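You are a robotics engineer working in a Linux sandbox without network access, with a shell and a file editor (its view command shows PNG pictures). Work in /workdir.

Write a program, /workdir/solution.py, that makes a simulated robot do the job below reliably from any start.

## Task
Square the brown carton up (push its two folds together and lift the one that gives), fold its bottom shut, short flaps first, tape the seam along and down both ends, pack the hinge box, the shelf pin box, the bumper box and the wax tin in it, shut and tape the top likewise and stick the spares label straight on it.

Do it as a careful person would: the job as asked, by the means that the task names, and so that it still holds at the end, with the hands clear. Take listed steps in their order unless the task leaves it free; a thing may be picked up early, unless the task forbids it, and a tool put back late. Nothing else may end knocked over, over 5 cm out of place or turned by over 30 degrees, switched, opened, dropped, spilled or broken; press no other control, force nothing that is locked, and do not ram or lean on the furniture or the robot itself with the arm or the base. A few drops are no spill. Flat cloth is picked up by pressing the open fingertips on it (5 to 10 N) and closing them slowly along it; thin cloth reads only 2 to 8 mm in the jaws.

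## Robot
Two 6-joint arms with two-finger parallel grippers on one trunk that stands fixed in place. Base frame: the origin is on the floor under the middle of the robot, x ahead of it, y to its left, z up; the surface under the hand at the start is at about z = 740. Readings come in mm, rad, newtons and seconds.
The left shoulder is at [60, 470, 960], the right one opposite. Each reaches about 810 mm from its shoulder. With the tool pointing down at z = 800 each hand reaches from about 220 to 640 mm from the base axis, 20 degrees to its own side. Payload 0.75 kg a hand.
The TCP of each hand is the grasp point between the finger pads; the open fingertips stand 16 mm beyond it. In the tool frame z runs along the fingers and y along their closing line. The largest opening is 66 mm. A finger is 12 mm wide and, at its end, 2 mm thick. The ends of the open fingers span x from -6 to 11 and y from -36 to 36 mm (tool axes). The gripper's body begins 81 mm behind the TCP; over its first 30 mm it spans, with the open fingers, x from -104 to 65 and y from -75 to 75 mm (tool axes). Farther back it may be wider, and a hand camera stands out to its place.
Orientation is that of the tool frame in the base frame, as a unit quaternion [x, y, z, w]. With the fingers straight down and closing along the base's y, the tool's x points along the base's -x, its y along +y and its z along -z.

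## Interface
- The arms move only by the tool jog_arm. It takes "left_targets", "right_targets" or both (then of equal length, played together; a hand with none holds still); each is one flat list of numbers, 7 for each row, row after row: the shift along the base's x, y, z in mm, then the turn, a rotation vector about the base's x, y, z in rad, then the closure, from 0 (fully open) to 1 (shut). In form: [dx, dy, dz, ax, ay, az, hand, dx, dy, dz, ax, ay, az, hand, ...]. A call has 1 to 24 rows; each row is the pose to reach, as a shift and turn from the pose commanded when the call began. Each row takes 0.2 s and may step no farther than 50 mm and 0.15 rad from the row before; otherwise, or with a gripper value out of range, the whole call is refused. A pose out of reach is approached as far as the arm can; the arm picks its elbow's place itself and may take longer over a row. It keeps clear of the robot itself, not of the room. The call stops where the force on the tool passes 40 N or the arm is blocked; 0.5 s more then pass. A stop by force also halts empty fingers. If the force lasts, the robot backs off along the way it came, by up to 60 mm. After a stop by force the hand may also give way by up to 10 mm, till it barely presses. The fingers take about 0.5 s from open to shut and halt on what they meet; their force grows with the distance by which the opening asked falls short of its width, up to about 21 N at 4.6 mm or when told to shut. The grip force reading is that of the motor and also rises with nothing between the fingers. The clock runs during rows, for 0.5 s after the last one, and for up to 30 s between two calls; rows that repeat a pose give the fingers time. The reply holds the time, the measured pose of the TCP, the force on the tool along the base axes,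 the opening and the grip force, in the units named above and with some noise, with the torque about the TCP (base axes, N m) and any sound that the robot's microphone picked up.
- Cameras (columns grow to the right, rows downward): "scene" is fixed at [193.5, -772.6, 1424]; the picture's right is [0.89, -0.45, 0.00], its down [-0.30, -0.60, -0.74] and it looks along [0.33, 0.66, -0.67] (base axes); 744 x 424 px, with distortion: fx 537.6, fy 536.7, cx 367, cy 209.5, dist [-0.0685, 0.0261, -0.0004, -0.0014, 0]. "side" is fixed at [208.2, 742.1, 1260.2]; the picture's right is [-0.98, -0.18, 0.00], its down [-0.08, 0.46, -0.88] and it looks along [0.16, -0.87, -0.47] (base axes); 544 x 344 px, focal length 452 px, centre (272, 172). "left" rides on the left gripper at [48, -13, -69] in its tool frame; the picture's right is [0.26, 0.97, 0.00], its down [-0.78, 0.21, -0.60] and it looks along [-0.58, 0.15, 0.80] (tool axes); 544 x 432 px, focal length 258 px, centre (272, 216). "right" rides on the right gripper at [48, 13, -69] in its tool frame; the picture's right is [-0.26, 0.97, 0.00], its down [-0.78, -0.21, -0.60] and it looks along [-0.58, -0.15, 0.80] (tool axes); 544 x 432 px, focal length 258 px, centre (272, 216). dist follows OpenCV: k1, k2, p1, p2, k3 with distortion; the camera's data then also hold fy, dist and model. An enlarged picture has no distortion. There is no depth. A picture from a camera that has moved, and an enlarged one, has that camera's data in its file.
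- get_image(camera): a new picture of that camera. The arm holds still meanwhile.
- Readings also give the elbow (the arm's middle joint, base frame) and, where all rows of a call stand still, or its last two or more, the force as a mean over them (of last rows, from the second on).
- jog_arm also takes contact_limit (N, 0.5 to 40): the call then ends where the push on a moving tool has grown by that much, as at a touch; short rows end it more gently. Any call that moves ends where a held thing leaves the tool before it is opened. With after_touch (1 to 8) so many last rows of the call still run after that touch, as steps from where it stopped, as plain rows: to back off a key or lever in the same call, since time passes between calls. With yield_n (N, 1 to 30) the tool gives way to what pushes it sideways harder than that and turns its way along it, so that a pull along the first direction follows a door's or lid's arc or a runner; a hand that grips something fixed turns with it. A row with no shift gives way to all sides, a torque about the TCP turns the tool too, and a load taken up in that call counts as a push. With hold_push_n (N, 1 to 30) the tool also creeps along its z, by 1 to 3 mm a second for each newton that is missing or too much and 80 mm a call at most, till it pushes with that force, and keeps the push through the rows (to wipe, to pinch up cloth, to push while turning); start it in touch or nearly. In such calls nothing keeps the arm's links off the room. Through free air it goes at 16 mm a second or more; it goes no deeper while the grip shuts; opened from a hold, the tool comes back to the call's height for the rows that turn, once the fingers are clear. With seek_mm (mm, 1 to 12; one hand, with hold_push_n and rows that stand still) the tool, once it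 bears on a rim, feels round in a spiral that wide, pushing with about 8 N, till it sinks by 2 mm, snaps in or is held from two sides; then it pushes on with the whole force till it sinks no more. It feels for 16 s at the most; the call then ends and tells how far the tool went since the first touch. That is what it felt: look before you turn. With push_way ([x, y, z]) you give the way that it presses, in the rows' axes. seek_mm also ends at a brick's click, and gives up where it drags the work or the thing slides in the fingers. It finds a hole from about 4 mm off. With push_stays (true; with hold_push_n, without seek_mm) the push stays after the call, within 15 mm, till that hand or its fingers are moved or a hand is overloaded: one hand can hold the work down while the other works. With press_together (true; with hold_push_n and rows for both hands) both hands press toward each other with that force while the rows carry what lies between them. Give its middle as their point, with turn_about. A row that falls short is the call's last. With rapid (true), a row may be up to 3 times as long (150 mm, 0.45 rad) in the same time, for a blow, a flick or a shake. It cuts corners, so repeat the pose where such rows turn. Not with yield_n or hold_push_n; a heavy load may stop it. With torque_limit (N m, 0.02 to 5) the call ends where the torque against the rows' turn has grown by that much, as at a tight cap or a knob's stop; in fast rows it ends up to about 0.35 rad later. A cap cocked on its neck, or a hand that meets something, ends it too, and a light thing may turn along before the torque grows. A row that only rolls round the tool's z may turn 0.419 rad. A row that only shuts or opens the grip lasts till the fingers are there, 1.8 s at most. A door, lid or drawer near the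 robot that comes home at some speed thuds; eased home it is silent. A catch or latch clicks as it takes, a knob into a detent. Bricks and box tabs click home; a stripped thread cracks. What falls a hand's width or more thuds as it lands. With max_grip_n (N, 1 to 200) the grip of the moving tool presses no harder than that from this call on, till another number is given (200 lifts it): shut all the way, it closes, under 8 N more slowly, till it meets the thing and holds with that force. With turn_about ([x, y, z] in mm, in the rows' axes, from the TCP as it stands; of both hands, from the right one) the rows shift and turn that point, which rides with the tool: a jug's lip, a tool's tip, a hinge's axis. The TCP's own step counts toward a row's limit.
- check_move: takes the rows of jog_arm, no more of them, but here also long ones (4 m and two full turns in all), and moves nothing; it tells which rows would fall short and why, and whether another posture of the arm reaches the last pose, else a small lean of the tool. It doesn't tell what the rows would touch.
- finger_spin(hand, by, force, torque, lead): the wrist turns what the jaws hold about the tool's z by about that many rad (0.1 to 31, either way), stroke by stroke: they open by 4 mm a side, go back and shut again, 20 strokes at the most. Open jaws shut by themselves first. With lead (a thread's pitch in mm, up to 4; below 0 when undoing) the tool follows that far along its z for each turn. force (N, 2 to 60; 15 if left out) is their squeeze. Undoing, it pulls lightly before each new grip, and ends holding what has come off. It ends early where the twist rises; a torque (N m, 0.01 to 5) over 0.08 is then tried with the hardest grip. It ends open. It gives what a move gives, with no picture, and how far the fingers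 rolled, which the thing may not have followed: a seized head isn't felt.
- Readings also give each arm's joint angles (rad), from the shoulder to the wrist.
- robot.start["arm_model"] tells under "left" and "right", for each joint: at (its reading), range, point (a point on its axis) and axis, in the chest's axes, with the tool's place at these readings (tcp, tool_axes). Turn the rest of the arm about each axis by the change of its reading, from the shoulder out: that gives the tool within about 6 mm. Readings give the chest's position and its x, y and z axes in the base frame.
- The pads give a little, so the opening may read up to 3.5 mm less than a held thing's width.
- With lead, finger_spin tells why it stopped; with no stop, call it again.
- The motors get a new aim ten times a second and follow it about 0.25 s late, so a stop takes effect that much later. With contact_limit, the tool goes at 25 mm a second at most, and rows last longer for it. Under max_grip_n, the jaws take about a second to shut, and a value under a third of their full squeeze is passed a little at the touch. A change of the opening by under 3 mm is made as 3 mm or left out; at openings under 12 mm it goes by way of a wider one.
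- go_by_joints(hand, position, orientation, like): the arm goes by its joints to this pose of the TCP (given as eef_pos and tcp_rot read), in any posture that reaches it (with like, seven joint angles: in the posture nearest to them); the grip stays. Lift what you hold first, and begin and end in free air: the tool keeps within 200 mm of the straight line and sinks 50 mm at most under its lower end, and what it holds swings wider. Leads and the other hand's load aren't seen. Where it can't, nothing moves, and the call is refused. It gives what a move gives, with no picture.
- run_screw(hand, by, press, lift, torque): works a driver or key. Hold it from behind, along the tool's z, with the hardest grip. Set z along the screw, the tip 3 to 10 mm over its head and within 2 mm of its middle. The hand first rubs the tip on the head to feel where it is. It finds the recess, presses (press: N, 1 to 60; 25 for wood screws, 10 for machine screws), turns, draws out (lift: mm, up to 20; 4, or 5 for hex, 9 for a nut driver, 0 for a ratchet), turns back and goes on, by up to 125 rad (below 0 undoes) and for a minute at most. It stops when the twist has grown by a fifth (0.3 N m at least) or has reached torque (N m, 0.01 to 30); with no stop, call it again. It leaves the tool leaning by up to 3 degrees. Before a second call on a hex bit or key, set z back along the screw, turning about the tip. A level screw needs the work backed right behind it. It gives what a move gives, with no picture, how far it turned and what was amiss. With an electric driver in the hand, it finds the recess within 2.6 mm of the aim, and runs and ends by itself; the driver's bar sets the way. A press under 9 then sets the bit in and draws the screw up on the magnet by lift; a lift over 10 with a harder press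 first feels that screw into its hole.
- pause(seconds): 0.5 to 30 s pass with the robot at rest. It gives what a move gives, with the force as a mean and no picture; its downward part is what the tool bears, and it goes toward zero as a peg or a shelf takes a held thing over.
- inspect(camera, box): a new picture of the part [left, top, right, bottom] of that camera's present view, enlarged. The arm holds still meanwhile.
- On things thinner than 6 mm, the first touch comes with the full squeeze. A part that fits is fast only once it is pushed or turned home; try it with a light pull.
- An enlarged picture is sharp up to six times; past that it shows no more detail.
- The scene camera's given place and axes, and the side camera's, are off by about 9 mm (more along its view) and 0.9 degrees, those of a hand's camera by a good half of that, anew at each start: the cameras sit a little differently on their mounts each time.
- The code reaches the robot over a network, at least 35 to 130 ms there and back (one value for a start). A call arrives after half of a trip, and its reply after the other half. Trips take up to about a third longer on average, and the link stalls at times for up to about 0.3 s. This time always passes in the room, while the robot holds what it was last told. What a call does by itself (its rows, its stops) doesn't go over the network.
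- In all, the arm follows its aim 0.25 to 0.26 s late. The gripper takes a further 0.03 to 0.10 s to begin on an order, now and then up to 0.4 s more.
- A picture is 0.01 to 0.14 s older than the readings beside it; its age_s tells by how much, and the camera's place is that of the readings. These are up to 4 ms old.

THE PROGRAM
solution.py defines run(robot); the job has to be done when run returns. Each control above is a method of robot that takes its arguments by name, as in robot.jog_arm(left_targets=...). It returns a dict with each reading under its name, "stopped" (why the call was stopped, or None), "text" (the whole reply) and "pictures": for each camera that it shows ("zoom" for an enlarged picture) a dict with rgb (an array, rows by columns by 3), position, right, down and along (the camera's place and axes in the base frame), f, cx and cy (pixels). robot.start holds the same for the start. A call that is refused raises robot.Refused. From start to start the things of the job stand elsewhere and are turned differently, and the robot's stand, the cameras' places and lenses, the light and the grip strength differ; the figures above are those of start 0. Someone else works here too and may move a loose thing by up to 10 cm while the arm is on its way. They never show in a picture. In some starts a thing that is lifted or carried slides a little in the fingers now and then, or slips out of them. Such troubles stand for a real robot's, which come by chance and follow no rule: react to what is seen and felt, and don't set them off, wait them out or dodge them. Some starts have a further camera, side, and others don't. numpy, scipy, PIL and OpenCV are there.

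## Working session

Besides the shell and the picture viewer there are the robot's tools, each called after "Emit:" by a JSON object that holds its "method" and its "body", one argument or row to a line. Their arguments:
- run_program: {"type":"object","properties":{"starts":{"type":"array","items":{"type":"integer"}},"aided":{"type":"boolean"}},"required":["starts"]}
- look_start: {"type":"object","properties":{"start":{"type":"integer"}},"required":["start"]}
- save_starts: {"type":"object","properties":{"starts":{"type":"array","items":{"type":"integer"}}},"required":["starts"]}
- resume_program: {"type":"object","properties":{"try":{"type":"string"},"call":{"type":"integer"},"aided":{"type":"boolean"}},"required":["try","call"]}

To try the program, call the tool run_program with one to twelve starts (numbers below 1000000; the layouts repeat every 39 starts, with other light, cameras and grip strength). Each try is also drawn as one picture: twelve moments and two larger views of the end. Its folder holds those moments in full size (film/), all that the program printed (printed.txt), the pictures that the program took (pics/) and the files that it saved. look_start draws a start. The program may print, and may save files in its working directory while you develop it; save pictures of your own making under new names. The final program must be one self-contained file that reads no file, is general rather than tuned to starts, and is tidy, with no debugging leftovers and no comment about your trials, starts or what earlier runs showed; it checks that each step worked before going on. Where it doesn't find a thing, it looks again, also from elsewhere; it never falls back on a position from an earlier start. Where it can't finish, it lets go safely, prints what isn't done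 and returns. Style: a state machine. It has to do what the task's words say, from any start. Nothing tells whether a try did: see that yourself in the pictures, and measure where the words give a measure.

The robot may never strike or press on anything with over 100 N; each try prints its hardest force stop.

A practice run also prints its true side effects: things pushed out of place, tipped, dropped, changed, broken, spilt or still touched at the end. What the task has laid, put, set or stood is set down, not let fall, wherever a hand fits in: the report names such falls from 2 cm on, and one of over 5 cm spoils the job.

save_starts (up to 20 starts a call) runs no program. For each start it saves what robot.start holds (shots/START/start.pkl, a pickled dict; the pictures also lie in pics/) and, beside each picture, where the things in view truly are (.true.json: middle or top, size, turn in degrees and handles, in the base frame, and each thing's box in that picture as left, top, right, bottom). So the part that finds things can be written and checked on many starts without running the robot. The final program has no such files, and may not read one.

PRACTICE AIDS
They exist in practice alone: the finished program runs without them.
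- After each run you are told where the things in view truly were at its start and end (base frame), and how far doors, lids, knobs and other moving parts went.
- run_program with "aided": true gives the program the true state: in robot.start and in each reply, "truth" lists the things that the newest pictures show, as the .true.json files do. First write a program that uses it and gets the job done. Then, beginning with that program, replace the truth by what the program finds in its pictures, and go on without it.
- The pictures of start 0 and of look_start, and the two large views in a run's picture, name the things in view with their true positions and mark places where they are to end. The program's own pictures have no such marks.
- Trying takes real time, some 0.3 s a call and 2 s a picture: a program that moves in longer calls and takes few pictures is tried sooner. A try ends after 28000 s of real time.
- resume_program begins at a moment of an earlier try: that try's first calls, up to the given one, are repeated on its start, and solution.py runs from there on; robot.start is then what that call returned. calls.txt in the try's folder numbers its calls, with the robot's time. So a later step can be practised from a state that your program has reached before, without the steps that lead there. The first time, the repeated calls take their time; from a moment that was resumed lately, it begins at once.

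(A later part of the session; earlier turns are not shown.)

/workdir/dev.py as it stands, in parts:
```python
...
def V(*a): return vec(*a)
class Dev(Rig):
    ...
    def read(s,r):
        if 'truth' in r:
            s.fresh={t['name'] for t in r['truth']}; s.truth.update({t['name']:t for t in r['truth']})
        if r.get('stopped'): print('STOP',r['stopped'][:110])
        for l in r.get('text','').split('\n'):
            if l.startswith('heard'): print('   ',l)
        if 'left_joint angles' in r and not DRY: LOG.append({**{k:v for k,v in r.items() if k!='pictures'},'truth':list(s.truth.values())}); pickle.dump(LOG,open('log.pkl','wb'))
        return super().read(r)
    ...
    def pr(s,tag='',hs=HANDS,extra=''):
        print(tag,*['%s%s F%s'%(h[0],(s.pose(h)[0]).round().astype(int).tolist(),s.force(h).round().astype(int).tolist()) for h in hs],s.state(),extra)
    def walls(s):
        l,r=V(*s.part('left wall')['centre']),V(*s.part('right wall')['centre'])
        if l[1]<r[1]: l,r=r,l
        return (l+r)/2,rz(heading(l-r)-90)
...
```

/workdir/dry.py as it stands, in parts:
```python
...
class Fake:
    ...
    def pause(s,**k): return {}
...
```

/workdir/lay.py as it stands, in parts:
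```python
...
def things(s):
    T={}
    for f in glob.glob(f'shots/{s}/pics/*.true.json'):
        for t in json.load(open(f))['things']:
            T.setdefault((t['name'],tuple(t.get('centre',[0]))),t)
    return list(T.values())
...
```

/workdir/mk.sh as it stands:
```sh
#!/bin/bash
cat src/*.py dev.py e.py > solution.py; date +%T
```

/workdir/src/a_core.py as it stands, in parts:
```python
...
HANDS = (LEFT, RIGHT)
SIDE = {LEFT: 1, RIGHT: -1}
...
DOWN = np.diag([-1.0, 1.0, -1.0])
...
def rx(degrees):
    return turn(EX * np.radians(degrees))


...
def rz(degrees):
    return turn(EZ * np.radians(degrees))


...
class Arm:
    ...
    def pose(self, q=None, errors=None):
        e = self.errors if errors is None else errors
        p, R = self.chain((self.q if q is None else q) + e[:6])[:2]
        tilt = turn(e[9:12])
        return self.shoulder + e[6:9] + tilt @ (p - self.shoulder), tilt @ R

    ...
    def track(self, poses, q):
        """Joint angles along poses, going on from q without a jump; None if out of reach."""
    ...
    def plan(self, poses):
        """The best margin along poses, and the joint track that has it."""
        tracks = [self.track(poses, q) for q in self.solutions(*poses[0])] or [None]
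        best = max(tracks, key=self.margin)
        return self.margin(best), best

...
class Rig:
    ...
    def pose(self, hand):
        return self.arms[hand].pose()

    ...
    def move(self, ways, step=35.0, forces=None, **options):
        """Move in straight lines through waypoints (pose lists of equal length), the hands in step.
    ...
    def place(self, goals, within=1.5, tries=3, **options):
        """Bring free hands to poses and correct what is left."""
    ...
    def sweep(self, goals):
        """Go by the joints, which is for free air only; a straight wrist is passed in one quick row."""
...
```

```bash
cd /workdir && cat > e.py <<'EOF'
def run(robot):
    b=Dev(robot,(.2,.5))
    c,Y=b.walls()
    def fold(h,a,r=50,off=0):
        s=SIDE[h]; t=np.radians(a); beta=np.interp(a,[0,90,140],[50,35,22])
        R=Y@rx(-s*beta)@rz(-s*90)@DOWN
        p=c+Y@V(0,s*(122-r*np.sin(t)+(3+off)*np.cos(t)),46+r*np.cos(t)+(3+off)*np.sin(t))
        return p-R@V(np.interp(a,[20,60],[-6,10]),0,16),R
    b.move({Rt:[(b.pose(Rt)[0]+V(0,-30,30),b.pose(Rt)[1])]})
    G={}
    for h in HANDS:
        m,Q=b.arms[h].plan([fold(h,a) for a in range(-20,150,10)]); b.arms[h].grip=.85
        p,R=fold(h,0,off=40); G[h]=b.arms[h].track([(p+V(0,0,80),R)],Q[0])[0]
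    b.sweep(G); b.place({h:fold(h,0,off=12) for h in HANDS}); b.pr('at')
    def arc(a0,a1,step=15):
        n=int(np.ceil(abs(a1-a0)/step)); b.move({h:[fold(h,a) for a in np.linspace(a0,a1,n+1)[1:]] for h in HANDS},step=12,free=False); b.pr(a1,[])
    def wait(t): b.read(robot.pause(seconds=t)); b.pr('w%d'%t,[])
    arc(0,133); arc(133,45)
    for t in (10,20,30):
        arc(45,133); wait(t); arc(133,45)
    arc(45,133); wait(30); wait(30); arc(133,45); wait(30)
EOF
./mk.sh
```

```text
08:30:51
```

Emit:
{"method": "resume_program", "body": {
  "try": "043_start0",
  "call": 53,
  "aided": true
}}

```text
start 0: the program ran to its end; ended at 263 s after 20 calls; force stops 1, the hardest at 42 N; side effects: none; picture: runs/064_start0/film.png
truly, at the start (base frame, mm): brown carton middle [460.0, -98.0, 742.0], turned -90.0 degrees; hinge box middle [367.0, 90.0, 760.0], turned -70.0 degrees; brown carton inside top [415.0, -98.0, 828.0], turned -90.0 degrees; shelf pin box middle [328.0, 222.0, 755.0], turned 138.0 degrees; bumper box middle [453.0, 215.0, 752.0], turned 140.0 degrees; wax tin middle [465.0, 92.0, 757.0], turned -99.0 degrees; spares label middle [605.0, 142.0, 815.0], turned -90.0 degrees; brown carton back bottom flap middle [366.0, -268.0, 752.0], turned to 0.0 degrees (shut 90.0, open 0.0); brown carton front bottom flap middle [366.0, -98.0, 742.0], turned to 0.0 degrees (shut 90.0, open 0.0); brown carton back wall middle [460.0, -268.0, 752.0], turned to 178.0 degrees (shut 90.0, open 0.0); brown carton left bottom flap middle [370.0, -63.0, 749.0], turned to 0.0 degrees (shut 90.0, open 0.0); brown carton right bottom flap middle [370.0, -303.0, 745.0], turned to -0.0 degrees (shut 90.0, open 0.0); brown carton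 left wall middle [460.0, -63.0, 749.0], turned to 2.0 degrees (shut 90.0, open 0.0); brown carton right wall middle [460.0, -303.0, 745.0], turned to 2.0 degrees (shut 90.0, open 0.0); brown carton back top flap middle [554.0, -268.0, 752.0], turned to 0.0 degrees (shut 90.0, open 0.0); brown carton front top flap middle [554.0, -98.0, 742.0], turned to 0.0 degrees (shut 90.0, open 0.0)
truly, at the end (base frame, mm): brown carton middle [289.0, -94.0, 876.0], turned -90.0 degrees; hinge box middle [356.0, 86.0, 760.0], turned -80.0 degrees; brown carton inside top [376.0, -93.0, 921.0], turned -90.0 degrees; shelf pin box middle [328.0, 222.0, 755.0], turned 138.0 degrees; bumper box middle [453.0, 215.0, 752.0], turned 140.0 degrees; wax tin middle [465.0, 92.0, 757.0], turned -99.0 degrees; spares label middle [605.0, 142.0, 815.0], turned -90.0 degrees; brown carton left bottom flap middle [374.0, -16.0, 934.0], turned to 75.1 degrees (shut 90.0, open 0.0); brown carton right bottom flap middle [378.0, -176.0, 932.0], turned to 78.0 degrees (shut 90.0, open 0.0); brown carton left wall middle [375.0, 25.0, 876.0], turned to 87.7 degrees (shut 90.0, open 0.0); brown carton right wall middle [377.0, -218.0, 876.0], turned to 87.7 degrees (shut 90.0, open 0.0); brown carton front bottom flap middle [288.0, -94.0, 970.0], turned to -1.4 degrees (shut 90.0, open 0.0); brown carton back bottom flap middle [464.0, -99.0, 970.0], turned to -1.4 degrees (shut 90.0, open 0.0); brown carton back wall middle [463.0, -99.0, 876.0], turned to 92.3 degrees (shut 90.0, open 0.0); brown carton left top flap middle [375.0, 25.0, 787.0], turned to -0.1 degrees (shut 90.0, open 0.0); brown carton right top flap middle [377.0, -218.0, 787.0], turned to 0.0 degrees (shut 90.0, open 0.0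)
truly, parts that move: brown carton back bottom flap turns from 90 (shut) to 0 (open) degrees: 0 at the start, -2.4 to 0.7 on the way, -1.4 at the end; brown carton front bottom flap turns from 90 (shut) to 0 (open) degrees: 0 at the start, -1.5 to 0.1 on the way, -1.4 at the end; brown carton back wall turns from 90 (shut) to 0 (open) degrees: 178 at the start, 45 to 178 on the way, 92.3 at the end; brown carton left bottom flap turns from 90 (shut) to 0 (open) degrees: 0 at the start, -0.1 to 124.4 on the way, 75.1 at the end; brown carton right bottom flap turns from 90 (shut) to 0 (open) degrees: -0 at the start, -0 to 128.9 on the way, 78 at the end; brown carton left wall turns from 90 (shut) to 0 (open) degrees: 2 at the start, 2 to 135 on the way, 87.7 at the end; brown carton right wall turns from 90 (shut) to 0 (open) degrees: 2 at the start, 2 to 135 on the way, 87.7 at the end; brown carton back top flap turns from 90 (shut) to 0 (open) degrees: 0 at the start, 0 to 0.1 on the way, 0 at the end
at l[373, 53, 978] F[1, -1, 2] r[371, -253, 977] F[0, -1, 2] C[285, -92, 876] y-90 t90 lw=86 
133 C[286, -94, 876] y-90 t90 lBf=122 lw=88 rBf=128 
45 C[286, -94, 876] y-90 t90 lBf=64 lw=88 rBf=66 
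133 C[288, -94, 876] y-90 t90 lBf=124 lw=88 rBf=128 
w10 C[288, -94, 876] y-90 t90 lBf=124 lw=88 rBf=128 
45 C[288, -94, 876] y-90 t90 lBf=74 lw=88 rBf=77 
133 C[288, -94, 876] y-90 t90 lBf=124 lw=88 rBf=128 
w20 C[288, -94, 876] y-90 t90 lBf=124 lw=88 rBf=128 
45 C[288, -94, 876] y-90 t90 lBf=75 lw=88 rBf=78 
133 C[289, -94, 876] y-90 t90 lBf=123 lw=88 rBf=128 
w30 C[289, -94, 876] y-90 t90 lBf=123 lw=88 rBf=128 
45 C[289, -94, 876] y-90 t90 lBf=75 lw=88 rBf=78 
133 C[289, -94, 876] y-90 t90 lBf=124 lw=88 rBf=129 
w30 C[289, -94, 876] y-90 t90 lBf=124 lw=88 rBf=128 
w30 C[289, -94, 876] y-90 t90 lBf=124 lw=88 rBf=128 
45 C[289, -94, 876] y-90 t90 lBf=75 lw=88 rBf=78 
w30 C[289, -94, 876] y-90 t90 lBf=75 lw=88 rBf=78
```

```bash
cd /workdir && cat lay.py && cat lay2.py && python3 - <<'EOF'
import numpy as np
from lay import things
for s in range(39):
    T=things(s); o=[]
    for n in ('hinge box','shelf pin box','bumper box','wax tin'):
        t=T.get(n)
        if not t: o.append('?'); continue
        c=t.get('centre') or t.get('top'); o.append('(%d,%d)L%d'%(c[0],c[1],np.hypot(c[0]-60,c[1]-470)))
    c=T['brown carton']; l=T.get('spares label')
    print(s,' '.join(o),'C',[int(x) for x in c['centre'][:2]],c['yaw'],'lab',l and [int(x) for x in l['centre'][:2]])
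print({n:T[n].get('size') for n in T if 'flap' not in n})
EOF
```

```text
import json,glob,numpy as np,cv2,pickle
def things(s):
    T={}
    for f in glob.glob(f'shots/{s}/pics/*.true.json'):
        for t in json.load(open(f))['things']:
            T.setdefault((t['name'],tuple(t.get('centre',[0]))),t)
    return list(T.values())
if __name__=='__main__':
    S=.2; W,H=270,150
    M=np.full((H*7,W*6,3),255,np.uint8)
    for s in range(39):
        im=np.full((H,W,3),255,np.uint8)
        def px(x,y): return (int((520-y)*S),int((880-x)*S))
        def rect(c,l,w,yaw,col):
            a=np.radians(yaw);u=np.array([np.cos(a),np.sin(a)]);v=np.array([-u[1],u[0]])
            cv2.polylines(im,[np.array([px(*(np.array(c[:2])+i*l/2*u+j*w/2*v)) for i,j in((1,1),(1,-1),(-1,-1),(-1,1))])],True,col,1)
        cv2.line(im,px(130,0),px(880,0),(220,220,220)); cv2.line(im,px(400,520),px(400,-830),(220,220,220))
        for y in (470,-470): cv2.circle(im,px(60,y),int(600*S),(255,220,200))
        for t in things(s):
            n=t['name']
            if n=='brown carton':
                a=np.radians(t['yaw']); rect(np.array(t['centre'][:2])+85*np.array([np.cos(a),np.sin(a)]),410,274,t['yaw'],(30,100,160))
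            elif 'size' in t and 'centre' in t and not n.startswith('brown'):
                col={'hinge box':(255,0,0),'shelf pin box':(0,0,255),'bumper box':(0,160,0),'wax tin':(0,200,220),'red tape gun':(160,0,160),'spares label':(0,0,0)}.get(n,(150,150,150))
                rect(t['centre'],*t['size'][:2],t['yaw'],col)
        cv2.putText(im,str(s),(3,12),0,.45,(0,0,0)); cv2.rectangle(im,(0,0),(W-1,H-1),(0,0,0))
        M[s//6*H:s//6*H+H,s%6*W:s%6*W+W]=im
    cv2.imwrite('v/a.png',M)
import sys,glob
from ana import *
from lay import things
S=.27; X0,X1,Y0,Y1=150,900,-800,500
def top(s):
    fs=[glob.glob(f'shots/{s}/pics/*{n}.json') for n in ('scene','side')]
    Yg,Xg=np.meshgrid(np.arange(Y1,Y0,-1/S),np.arange(X1,X0,-1/S))
    out=None
    for f in fs:
        if not f: continue
        c=load(f[0]); u=projd(c,np.stack([Xg.ravel(),Yg.ravel(),np.full(Xg.size,742)],1)).astype(np.float32)
        im=cv2.remap(cv2.GaussianBlur(c['rgb'],(0,0),.8),u[:,0].reshape(Xg.shape)-.5,u[:,1].reshape(Xg.shape)-.5,cv2.INTER_LINEAR)
        out=im if out is None else np.where((out.max(2)<70)[...,None]&(im.max(2)>0)[...,None],im,out)
    im=np.ascontiguousarray(out[:,:,::-1])
    def px(x,y): return (int((Y1-y)*S),int((X1-x)*S))
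    def rect(c,l,w,yaw,col):
        a=np.radians(yaw);u=np.array([np.cos(a),np.sin(a)]);v=np.array([-u[1],u[0]])
        cv2.polylines(im,[np.array([px(*(np.array(c[:2])+i*l/2*u+j*w/2*v)) for i,j in((1,1),(1,-1),(-1,-1),(-1,1))])],True,col,1)
    for t in things(s):
        n=t['name']
        if n=='brown carton':
            a=np.radians(t['yaw']); rect(np.array(t['centre'][:2])+85*np.array([np.cos(a),np.sin(a)]),410,274,t['yaw'],(0,0,0))
        elif 'size' in t and 'centre' in t and not n.startswith('brown'): rect(t['centre'],*t['size'][:2],t['yaw'],(255,0,255))
    cv2.circle(im,px(385,-90),int(165*S),(255,255,255)); cv2.line(im,px(150,0),px(900,0),(255,255,255))
    cv2.putText(im,str(s),(3,14),0,.55,(0,255,255),2); return im
a,b=int(sys.argv[1]),int(sys.argv[2])
I=[top(s) for s in range(a,b)]
while len(I)%5: I.append(I[0]*0)
cv2.imwrite('v/a.png',np.vstack([np.hstack(I[i:i+5]) for i in range(0,len(I),5)]))Traceback (most recent call last):
  File "<stdin>", line 6, in <module>
AttributeError: 'list' object has no attribute 'get'
```

```bash
cd /workdir && python3 - <<'EOF'
import numpy as np
from lay import things
sizes={}
for s in range(39):
    T={t['name']:t for t in things(s)}; o=[]
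    for n in ('hinge box','shelf pin box','bumper box','wax tin'):
        t=T.get(n)
        if not t: o.append('?'); continue
        c=t.get('centre') or t.get('top'); o.append('%d,%d:%d'%(c[0],c[1],np.hypot(c[0]-60,c[1]-470))); sizes.setdefault(n,set()).add(tuple(t['size']))
    c=T['brown carton']; l=T.get('spares label')
    print(s,' '.join(o),'C',[int(x) for x in c['centre'][:2]],int(c['yaw']),'lab',l and [int(x) for x in l['centre'][:2]])
print(sizes)
EOF
python3 lay2.py 0 20
```

```text
0 367,90:488 328,222:365 453,215:468 465,92:553 C [460, -98] -90 lab [605, 142]
1 242,10:494 314,146:411 390,137:468 407,29:561 C [360, -198] -90 lab [505, 42]
2 356,101:473 408,271:400 515,187:535 481,90:567 C [419, -139] -77 lab [640, 169]
3 329,-60:594 424,85:529 295,124:418 443,-11:614 C [421, -256] -76 lab [538, 77]Traceback (most recent call last):
  File "<stdin>", line 10, in <module>
KeyError: 'brown carton'
```

View /workdir/v/a.png

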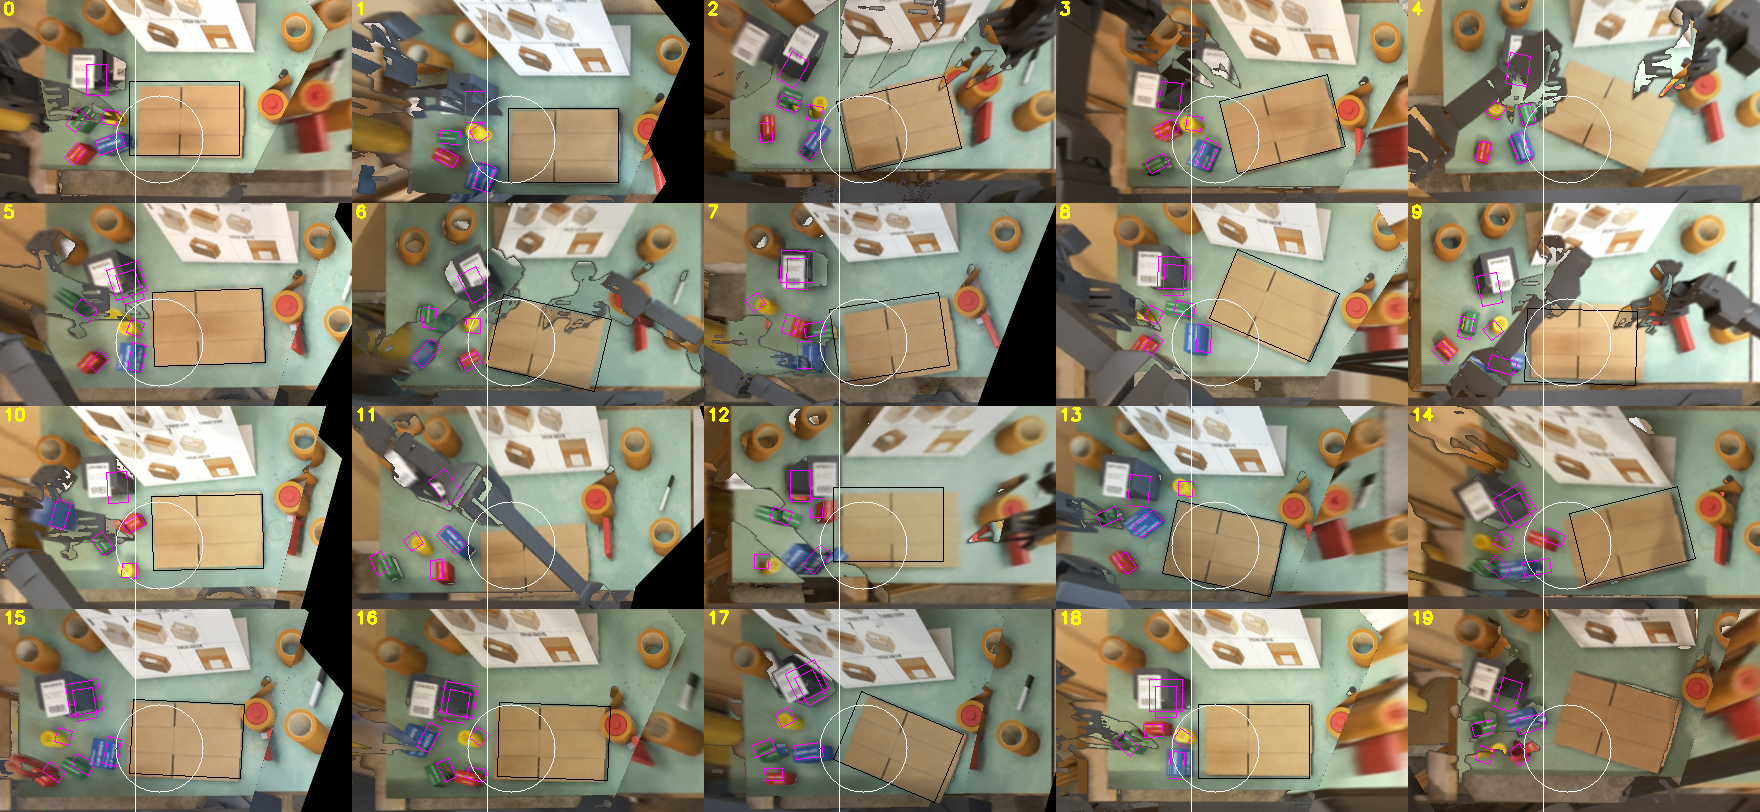

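```bash
cd /workdir && for r in 026 027 028; do echo "=== $r"; sed -n '/^def run/,$p' runs/${r}_start0/solution.py; cut -c1-170 runs/${r}_start0/printed.txt | head -40; done; sed -n '/^def lean/,/^$/p;/^def tipR/,/^$/p' lib0.py | head -30; grep -n "^def \|^class \|    def " lib0.py
```

```text
=== 026
def run(robot):
    b=Bot(robot,{'left':0,'right':1})
    p,R=lookat('left',V(468,-120,770),V(.45,-.7,-.6),300,V(-1,-.5,0))
    jgo(b,'left',p,R); 
    def look():
        c=b.pic('left'); u=proj(c,V(468,-140,770))[0]
        b.zoom('left',[u[0]-90,u[1]-80,u[0]+90,u[1]+64])
    off=V(16,33,-241)
    for lean in (25,45,65):
        b.go('right',b.p('right')+V(0,0,25))
        Rl=RX(lean); R=Rl@RY(-62)@DOWN
        ro=V(468,-90,790)
        b.go('right',ro-Rl@off,R,step=20,astep=.08,fix=1); gun(b,lean); b.show('',['right'])
        r=b.up(robot.jog_arm(right_targets=sum([[0,0,-4*i,0,0,0,1] for i in range(1,13)],[]),contact_limit=8)); gun(b,'touch'); print(r['stopped'])
        for i in range(2):
            r=nudge(b,{'right':(V(0,-35,-3),V(0,0,0))},4,1); gun(b,'pull')
        look()
    b.pic('scene')
25 p [ 453.7 -221.7 1004.7] F [3.2 4.3 1.3] T [0.2, -0.13, -0.13] op 21.9 ([462.0, -142.0, 914.0], 92.0, 89, [465.0, -197.0, 992.0])
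 r t 47.4 p [ 453.7 -221.7 1004.7] z [0.89, 0.2, -0.41] y [0.0, 0.9, 0.44] F [3.2 4.3 1.3] T [0.2, -0.13, -0.13] op 21.9 21.5 q [0.77, -0.01, 0.0, 2.2, -1.82, 0.51, 2.61]
touch p [ 454.7 -222.2 1002. ] F [-0.1  0.  -0.6] T [0.24, -0.25, -0.12] op 21.9 ([464.0, -140.0, 914.0], 91.0, 89, [466.0, -197.0, 990.0])
stopped in row 5 (right hand): the force on the tool changed by as much as was asked; the commanded pose now lies on the row's line, as far along as the tool got
pull p [ 453.  -252.7 1003.4] F [2.7 5.4 0.5] T [0.31, -0.1, -0.12] op 21.9 ([462.0, -170.0, 915.0], 92.0, 89, [464.0, -228.0, 990.0])
pull p [ 455.3 -287.2 1003.6] F [3.3 3.5 2.5] T [0.46, -0.01, -0.08] op 21.9 ([464.0, -204.0, 914.0], 92.0, 89, [466.0, -263.0, 989.0])
45 p [ 451.  -286.8 1003.1] F [-0.6 -1.4 -0.7] T [-0.36, 0.13, 0.07] op 21.9 ([457.0, -201.0, 915.0], 95.0, 91, [462.0, -262.0, 988.0])
 r t 54.7 p [ 451.  -286.8 1003.1] z [0.89, 0.24, -0.39] y [0.0, 0.85, 0.53] F [-0.6 -1.4 -0.7] T [-0.36, 0.13, 0.07] op 21.9 20.4 q [0.56, -0.14, 0.0, 2.38, -2.29, 0.37,
touch p [ 452.3 -288.3 1001. ] F [-2.  -1.3  1.1] T [-0.13, 0.02, 0.03] op 21.9 ([460.0, -203.0, 913.0], 93.0, 90, [463.0, -264.0, 986.0])
None
pull p [ 452.6 -290.3 1000.3] F [ 3.6  4.2 -3.4] T [0.23, -0.19, -0.01] op 21.9 ([460.0, -204.0, 913.0], 94.0, 91, [464.0, -266.0, 985.0])
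pull p [ 452.9 -299.5 1001.1] F [ 3.8  3.4 -1.3] T [0.27, -0.22, -0.06] op 21.9 ([461.0, -214.0, 913.0], 93.0, 91, [464.0, -275.0, 986.0])
65 p [ 450.5 -302.7 1012.9] F [ 1.1 -0.9 -1.8] T [-0.33, 0.19, 0.1] op 21.9 ([458.0, -215.0, 926.0], 95.0, 91, [462.0, -278.0, 997.0])
 r t 60.5 p [ 450.5 -302.7 1012.9] z [0.89, 0.24, -0.39] y [0.03, 0.83, 0.56] F [ 1.1 -0.9 -1.8] T [-0.33, 0.19, 0.1] op 21.9 20.7 q [0.52, -0.19, 0.0, 2.38, -2.27, 0.31,
touch p [ 450.7 -303.7 1005.1] F [ 0.7 -1.3 -2.1] T [-0.35, 0.15, 0.12] op 21.9 ([458.0, -217.0, 918.0], 95.0, 92, [462.0, -280.0, 990.0])
None
pull p [ 450.6 -309.4 1000.8] F [ 3.1  1.4 -4.4] T [-0.04, -0.02, 0.01] op 21.9 ([457.0, -224.0, 913.0], 96.0, 93, [462.0, -286.0, 985.0])
pull p [ 450.1 -316.  1001.7] F [ 5.7  3.5 -4.9] T [-0.22, -0.09, -0.1] op 21.9 ([456.0, -231.0, 914.0], 97.0, 93, [461.0, -293.0, 986.0])
=== 027
def run(robot):
    b=Bot(robot)
    c=b.th('brown carton'); Y=RZ(c['yaw']+90); O=V(*c['centre'][:2],740)
    W=lambda *p:O+Y@V(*p)
    R={L:Y@RX(-30)@RZ(90)@DOWN,Rt:Y@RX(30)@RZ(-90)@DOWN}
    T={L:W(0,130,2)-R[L]@V(7,0,16),Rt:W(0,-300,2)-R[Rt]@V(7,0,16)}
    both(b,{h:(T[h]+V(0,0,100),R[h]) for h in R},.2)
    both(b,{h:(T[h]+V(0,0,16),R[h]) for h in R},fix=1)
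    P={}
    for h in R: touch(b,h,V(0,0,-1),40); P[h]=V(*T[h][:2],b.p(h)[2]+1)
    P[L]+=Y@V(0,-8,0)
    def step(dF,dR=V(0,0,0),dFl=None):
        d={}
        for h,s in ((L,-1),(Rt,1)):
            e=P[h]-b.p(h)
            if h==Rt: e=Y@(Y.T@e*V(1,0,1))+dR; P[h]=P[h]+dR
            dp,dw=comp(h,b.q(h),Y@(V(0,s*dF,0) if (h==Rt or dFl is None) else dFl))
            if h==L and dFl is not None: e[2]=0
            d[h]=(dp+0.8*e,dw+0.8*rotv(R[h]@b.R(h).T))
        r=nudge(b,d,2,2); brief(b)
    step(0,Y@V(0,14,0)); step(5); step(0,V(0,0,18),V(0,0,-10))
    F=5
    while wall(b)<4 and F<24: step(3,dFl=V(0,-2,0)); F+=3
    print('F',F)
    # arc
    p0=b.p(Rt); k0=V(7+.16*10,0,6); C0=p0+R[Rt]@k0
    th0=np.radians(7); B=C0+Y@V(0,172*np.cos(th0),-172*np.sin(th0))
    def pose(th):
        t=np.radians(th); s=np.interp(th,[25,80],[10,20]); tilt=np.interp(th,[25,85,135],[30,-20,-28])
        Rr=Y@RX(tilt)@RZ(-90)@DOWN; Fd=np.interp(th,[7,20,35],[F,10,4])
        p=B+Y@V(0,-172*np.cos(t),172*np.sin(t))-Rr@V(7+.16*s,0,16-s)
        dp,dw=comp(Rt,ik(Rt,p,Rr,b.q(Rt)),Y@V(0,Fd,0))
        return p+dp,rotm(dw)@Rr
    prev=7; pl=(b.p(L),b.R(L))
    for th in (15,25,35,45,55,65,75,85,95,105,115,125,135,140):
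        a,e=pose(prev),pose(th); d={Rt:(e[0]-a[0],rotv(e[1]@a[1].T))}
        if th==25: d[L]=comp(L,b.q(L),Y@V(0,8,4))
        if th==85: d[L]=(Y@V(0,50,30),V(0,0,0))
        if th==95: d[L]=(Y@V(0,60,90),V(0,0,0))
        r=nudge(b,d,2,0); brief(b,th); prev=th
    b.pic('scene')
    for i in range(4): nudge(b,{Rt:(Y@V(0,-40,25),V(0,0,0))},3,0); brief(b,'rel')
 L [461.1  41.4 764. ] [-5.9  4.9  1.6] R [ 459.8 -405.   761.1] [ 0.8 -1.6  0.9] w 2.0 ([460.0, -98.0, 742.0], -90.0, 0)
 L [459.6  33.7 765.2] [-7.5 12.   6.4] R [ 461.2 -404.1  760.7] [ 6.5 -8.1 -0.2] w 2.0 ([460.0, -97.0, 742.0], -90.0, 0)
 L [459.9  34.  765. ] [ 1.8  2.  12.9] R [ 457.6 -403.7  772.1] [ 4.6 -6.6 -4.7] w 2.0 ([460.0, -97.0, 744.0], -90.0, 1)
 L [459.8  34.8 764.8] [ 4.8  1.4 11.4] R [ 458.5 -402.7  777.8] [ 0.  -9.6 -3.9] w 2.0 ([460.0, -97.0, 746.0], -90.0, 2)
 L [458.9  36.2 764.9] [6.2 2.8 9.5] R [ 459.2 -401.2  780. ] [  0.3 -10.7  -4. ] w 2.0 ([460.0, -95.0, 746.0], -90.0, 2)
 L [458.2  37.4 765.1] [ 2.1  8.  10.9] R [ 460.5 -399.7  780.7] [  1.2 -14.6  -1.4] w 2.0 ([460.0, -94.0, 747.0], -89.0, 2)
 L [458.2  37.8 765.2] [ 3.1 10.  11.6] R [ 461.3 -398.4  781.1] [  0.  -17.   -1.6] w 7.8 ([460.0, -94.0, 742.0], -89.0, 0)
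F 17
15 L [458.5  37.9 765.5] [ 2.4 11.6 12.5] R [ 463.3 -393.8  802.2] [  1.6 -12.3  -2.7] w 15.3 ([460.0, -94.0, 742.0], -89.0, 0)
25 L [458.5  39.  765.6] [1.8 1.1 9.1] R [ 460.4 -383.2  831. ] [ 0.2 -5.9 -2.2] w 25.5 ([460.0, -94.0, 742.0], -89.0, 0)
35 L [458.7  39.4 765.7] [0.9 2.3 9.5] R [ 459.7 -375.4  854.4] [ 0.5 -5.2 -2.9] w 26.3 ([460.0, -93.0, 748.0], -89.0, 3)
45 L [459.4  40.5 766.8] [-0.2  4.6 11. ] R [ 461.  -353.8  877.4] [ 0.1 -4.5 -3.8] w 40.7 ([461.0, -94.0, 744.0], -89.0, 1)
55 L [460.   41.1 767.5] [ 0.   4.8 12.5] R [ 461.1 -327.9  897.3] [-2.1 -3.  -1.2] w 53.8 ([463.0, -95.0, 742.0], -89.0, 0)
65 L [460.6  41.6 767.8] [-2.2  5.9 10.3] R [ 459.8 -300.8  918.8] [-3.6 -4.7 -0.9] w 63.8 ([463.0, -97.0, 744.0], -89.0, 1)
75 L [456.8  42.2 760.4] [1.1 2.  5.2] R [ 458.8 -270.8  928.3] [-6.3 -5.4 -1. ] w 76.2 ([464.0, -100.0, 743.0], -89.0, 0)
85 L [445.3  85.9 777.7] [ 6.1 -4.9 -4. ] R [ 457.8 -238.5  932.9] [-6.2 -6.2  0. ] w 66.8 ([457.0, -51.0, 747.0], -87.0, 2)
95 L [448.7 142.4 870. ] [ 5.8 -3.7 -1.2] R [ 459.8 -211.8  933.5] [-7.1 -7.6 -0.1] w 76.8 ([458.0, -48.0, 744.0], -86.0, 1)
105 L [447.6 143.  869.9] [ 6.2 -4.4 -2.8] R [ 460.2 -181.8  931.6] [-7.3 -6.8  3.2] w 88.3 ([459.0, -48.0, 742.0], -86.0, 0)
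115 L [447.6 143.  870. ] [ 5.1 -3.6 -2.8] R [ 458.3 -149.6  930.3] [-6.4 -6.3 11.5] w 99.1 ([459.0, -48.0, 742.0], -86.0, 0)
125 L [447.5 143.1 870. ] [ 5.7 -2.9 -3.3] R [ 455.3 -120.2  909.6] [-6.8 -6.9  4.6] w 120.8 ([463.0, -82.0, 742.0], -91.0, 0)
Traceback (most recent call last):
  File "solution.py", line 225, in run
    a,e=pose(prev),pose(th); d={Rt:(e[0]-a[0],rotv(e[1]@a[1].T))}
                   ~~~~^^^^
  File "solution.py", line 221, in pose
    dp,dw=comp(Rt,ik(Rt,p,Rr,b.q(Rt)),Y@V(0,Fd,0))
          ~~~~^^^^^^^^^^^^^^^^^^^^^^^^^^^^^^^^^^^^
  File "solution.py", line 121, in comp
    J=jac(h,q); d=J@((J[:3].T@F)/KQ); return d[:3]*1000,d[3:]
  File "solution.py", line 115, in jac
    if len(q)==7: q=q[[0,1,3,4,5,6]]
       ~~~^^^
TypeError: len() of unsized object
=== 028
def run(robot):
    b=Bot(robot,{L:.2,Rt:.2})
    c=b.th('brown carton'); Y=RZ(c['yaw']+90); F=17
    Rr=Y@RX(30)@RZ(-90)@DOWN
    p0=b.p(Rt); k0=V(7+.16*10,0,6); C0=p0+Rr@k0
    th0=np.radians(7); B=C0+Y@V(0,172*np.cos(th0),-172*np.sin(th0))
    def pose(th):
        t=np.radians(th); s=np.interp(th,[25,80],[10,16]); Fd=np.interp(th,[7,20,35,70,90],[F,13,8,6,10])
        p=B+Y@V(0,-172*np.cos(t),172*np.sin(t))-Rr@V(7+.16*s,0,16-s)
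        dp,dw=comp(Rt,ik(Rt,p,Rr,b.q(Rt)),Y@V(0,Fd,0))
        return p+dp,rotm(dw)@Rr
    prev=7
    for th in (15,25,35,45,55,65,75,85,95):
        a,e=pose(prev),pose(th); d={Rt:(e[0]-a[0],rotv(e[1]@a[1].T))}
        if th==35: d[L]=comp(L,b.q(L),Y@V(0,4,4))
        r=nudge(b,d,2,0); brief(b,th); prev=th
    for dy,dz in ((12,-8),(8,-8),(4,-10),(2,-10),(0,-10),(0,-10),(0,-8),(0,-8)):
        nudge(b,{Rt:(Y@V(0,dy,dz),V(0,0,0))},2,0); brief(b,'dn')
    b.pic('scene'); b.pic('side')
    for i in range(5): nudge(b,{Rt:(Y@V(0,-40,15),V(0,0,0))},3,0); brief(b,'rel')
15 L [458.2  38.2 765.2] [ 1.7 11.4 13.1] R [ 462.  -393.8  802.1] [  0.  -14.1  -2.4] w 15.1 ([460.0, -94.0, 742.0], -89.0, 0)
25 L [458.2  38.8 765.4] [ 0.6 11.6 13.6] R [ 461.4 -382.8  831.6] [  0.1 -10.4  -1.7] w 25.8 ([460.0, -94.0, 742.0], -89.0, 0)
35 L [458.7  39.6 766.3] [ 1.8  7.8 11.4] R [ 460.2 -369.2  855.6] [ 0.3 -7.2 -2.9] w 35.1 ([460.0, -94.0, 742.0], -89.0, 0)
45 L [459.3  40.2 766.9] [ 1.3  8.8 11.6] R [ 460.6 -350.4  879.1] [-1.4 -6.9 -0.2] w 45.5 ([461.0, -95.0, 742.0], -89.0, 0)
55 L [460.2  40.4 767.3] [ 0.6  9.  12.1] R [ 460.9 -328.4  899. ] [-1.3 -7.5  2.8] w 55.8 ([461.0, -96.0, 742.0], -89.0, 0)
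65 L [459.3  42.3 763.9] [1.2 8.  5.4] R [ 459.3 -299.8  916. ] [-0.5 -6.1  3.5] w 67.5 ([462.0, -98.0, 742.0], -90.0, 0)
75 L [453.8  39.  760.7] [0.7 4.8 4.1] R [ 455.6 -261.5  928.4] [-2.3 -3.7  3.5] w 83.2 ([462.0, -103.0, 742.0], -91.0, 0)
85 L [449.8  35.  760.5] [1.8 5.1 3.2] R [ 451.2 -232.4  930.5] [-6.9 -6.8 -0.7] w 103.7 ([460.0, -140.0, 743.0], -91.0, 0)
95 L [449.8  34.9 760.4] [0.1 4.1 5. ] R [ 442.6 -189.3  931.4] [-5.4 -3.1  0.9] w 106.9 ([456.0, -165.0, 742.0], -93.0, 0)
dn L [442.2  27.5 760.6] [-0.6  0.9  3.1] R [ 443.9 -176.3  927. ] [-4.7 -2.5  3.9] w 111.2 ([456.0, -165.0, 742.0], -93.0, 0)
dn L [442.4  27.8 760.3] [-0.8  1.9  3.5] R [ 446.6 -171.7  920.7] [-6.  -4.5  4.6] w 118.6 ([458.0, -176.0, 744.0], -92.0, 1)
dn L [442.4  27.8 760.3] [-0.9  2.   4.3] R [ 447.9 -166.4  910.7] [-2.7 -2.4  4.3] w 128.7 ([458.0, -190.0, 749.0], -92.0, 3)
dn L [442.5  27.8 760.3] [0.3 1.6 3. ] R [ 449.  -162.9  903.3] [ 0.2 -3.9  8.7] w 135.0 ([459.0, -198.0, 752.0], -92.0, 5)
dn L [442.6  27.9 760.2] [0.9 1.8 0.9] R [ 449.9 -161.8  902.7] [-3.3 -6.6 16.9] w 135.0 ([459.0, -197.0, 752.0], -92.0, 5)
dn L [442.9  27.9 760.2] [1.  1.1 0.1] R [ 450.9 -161.   902.5] [ -6.6 -10.1  25.2] w 135.0 ([460.0, -196.0, 752.0], -92.0, 5)
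dn L [443.1  27.9 760.1] [0.6 1.8 0.7] R [ 451.8 -160.4  902.3] [-10.6 -13.7  31.2] w 135.0 ([461.0, -196.0, 751.0], -92.0, 5)
STOP stopped in row 2 (right hand): the force on the tool passed its limit at 42 N (the reading
dn L [443.1  27.8 760.5] [-3.1  2.9  3.4] R [ 452.2 -162.6  903.4] [-3.4 -4.3  4.1] w 135.0 ([462.0, -197.0, 752.0], -91.0, 5)
rel L [442.9  27.7 760.6] [-2.8  2.5  3.5] R [ 453.7 -195.5  914.2] [6.8 2.8 0.4] w 121.7 ([464.0, -210.0, 742.0], -91.0, 0)
rel L [442.8  27.7 760.6] [-3.4  2.4  1.8] R [ 453.1 -233.3  931.8] [4.8 3.4 0.7] w 107.5 ([464.0, -210.0, 742.0], -91.0, 0)
rel L [442.8  27.7 760.6] [-3.2  2.1  2.1] R [ 455.8 -277.1  945.4] [ 7.1  2.4 -1.2] w 90.6 ([465.0, -210.0, 742.0], -90.0, 0)
rel L [442.8  27.7 760.7] [-0.8  1.9  0.8] R [ 456.1 -317.7  958.5] [ 3.8  0.6 -1.6] w 87.3 ([465.0, -210.0, 742.0], -90.0, 0)
rel L [442.8  27.7 760.7] [-1.3  1.5  1.6] R [ 454.7 -355.5  973.7] [ 0.2  0.3 -2.6] w 87.3 ([465.0, -210.0, 742.0], -90.0, 0)
4:def V(*a): return np.array(a,float)
5:def unit(v): v=np.asarray(v,float); return v/np.linalg.norm(v)
6:def rotm(v): return Rot.from_rotvec(v).as_matrix()
7:def rotv(R): return Rot.from_matrix(R).as_rotvec()
8:def RX(d): return rotm(V(1,0,0)*np.radians(d))
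9:def RY(d): return rotm(V(0,1,0)*np.radians(d))
10:def RZ(d): return rotm(V(0,0,1)*np.radians(d))
12:def frame(z,y):
14:class Bot:
15:    def __init__(s,robot,grip=None):
19:    def up(s,r):
23:    def p(s,h): return np.array(s.last[h+'_eef_pos'],float)
24:    def R(s,h): return Rot.from_quat(s.last[h+'_tcp_rot']).as_matrix()
25:    def F(s,h): return np.array(s.last[h+'_wrist_force'],float)
26:    def q(s,h): return np.array(s.last[h+'_joint angles'],float)
27:    def path(s,h,way,step=30,astep=0.12):
36:    def play(s,paths,**kw):
51:    def go(s,h,p=None,R=None,g=None,step=30,astep=0.12,fix=0,**kw):
58:    def grip(s,h,g,n=1,**kw):
61:    def show(s,tag='',hs=('left','right')):
64:    def pic(s,c): return s.up(s.r.get_image(camera=c))['pictures'][c]
65:    def zoom(s,c,box): return s.up(s.r.inspect(camera=c,box=[int(b) for b in box]))['pictures']['zoom']
66:    def th(s,name):
69:    def carton(s,tag=''):
76:def proj(cam,P):
81:def _ry(a): c,s=np.cos(a),np.sin(a); return np.array([[c,0,s],[0,1,0],[-s,0,c]])
82:def _rx(a): c,s=np.cos(a),np.sin(a); return np.array([[1,0,0],[0,c,-s],[0,s,c]])
83:def _rz(a): c,s=np.cos(a),np.sin(a); return np.array([[c,-s,0],[s,c,0],[0,0,1]])
85:def sh(h): return V(60,470 if h=='left' else -470,960)
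86:def fk(h,q):
94:def ik(h,p,R,near=None):
111:def margin(q): return -9 if q is None else float(np.min(np.minimum(q-LIM[:,0],LIM[:,1]-q)))
113:def jac(h,q):
120:def comp(h,q,F):
122:def nudge(b,d,n=1,hold=1,**kw):
132:def brief(b,tag=''):
135:def gun(b,tag=''):
138:def joints(b,h,p,R,like=None):
141:def lookat(h,P,d,dist,y):
146:def q6(b,h): return b.q(h)[[0,1,3,4,5,6]]
147:def jpath(b,h,p,R,g=None,dq=0.08,q0=None,like=None):
156:def jgo(b,h,p,R,g=None,**kw): return b.play({h:jpath(b,h,p,R,g,**kw)})
158:def rel(b,paths,ref,**kw):
171:def dense(way,g,step=30,astep=.12):
177:def both(b,T,g=None,fix=0,step=30,**kw):
185:def touch(b,h,d,dist,lim=5,step=4):
188:def wall(b):
190:def tbox(b):
196:def side(h,beta): return RX(-SG[h]*beta)@RZ(-SG[h]*90)@DOWN
197:def ik2(h,p,R):
202:def track(h,poses,q):
210:def plan(h,poses):
218:def side(h,beta): return RX(-SG[h]*beta)@RZ(SG[h]*90)@DOWN
219:def cpose(h,c,Y,phi,out,beta=52):
221:def clamp(b,c,Y,phi,lagmax=16,pr=None):
233:def side(h,beta): return RX(-SG[h]*beta)@RZ(-SG[h]*90)@DOWN
234:def cpose(h,c,Y,phi,out,beta=58):
236:def qrows(h,q0,q1,g,mm=45,rad=.14):
243:def qgo(b,T,**kw):
246:def qmove(b,h,q1):
```

```bash
cd /workdir && python3 lay2.py 20 39
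```

```text
(no output)
```

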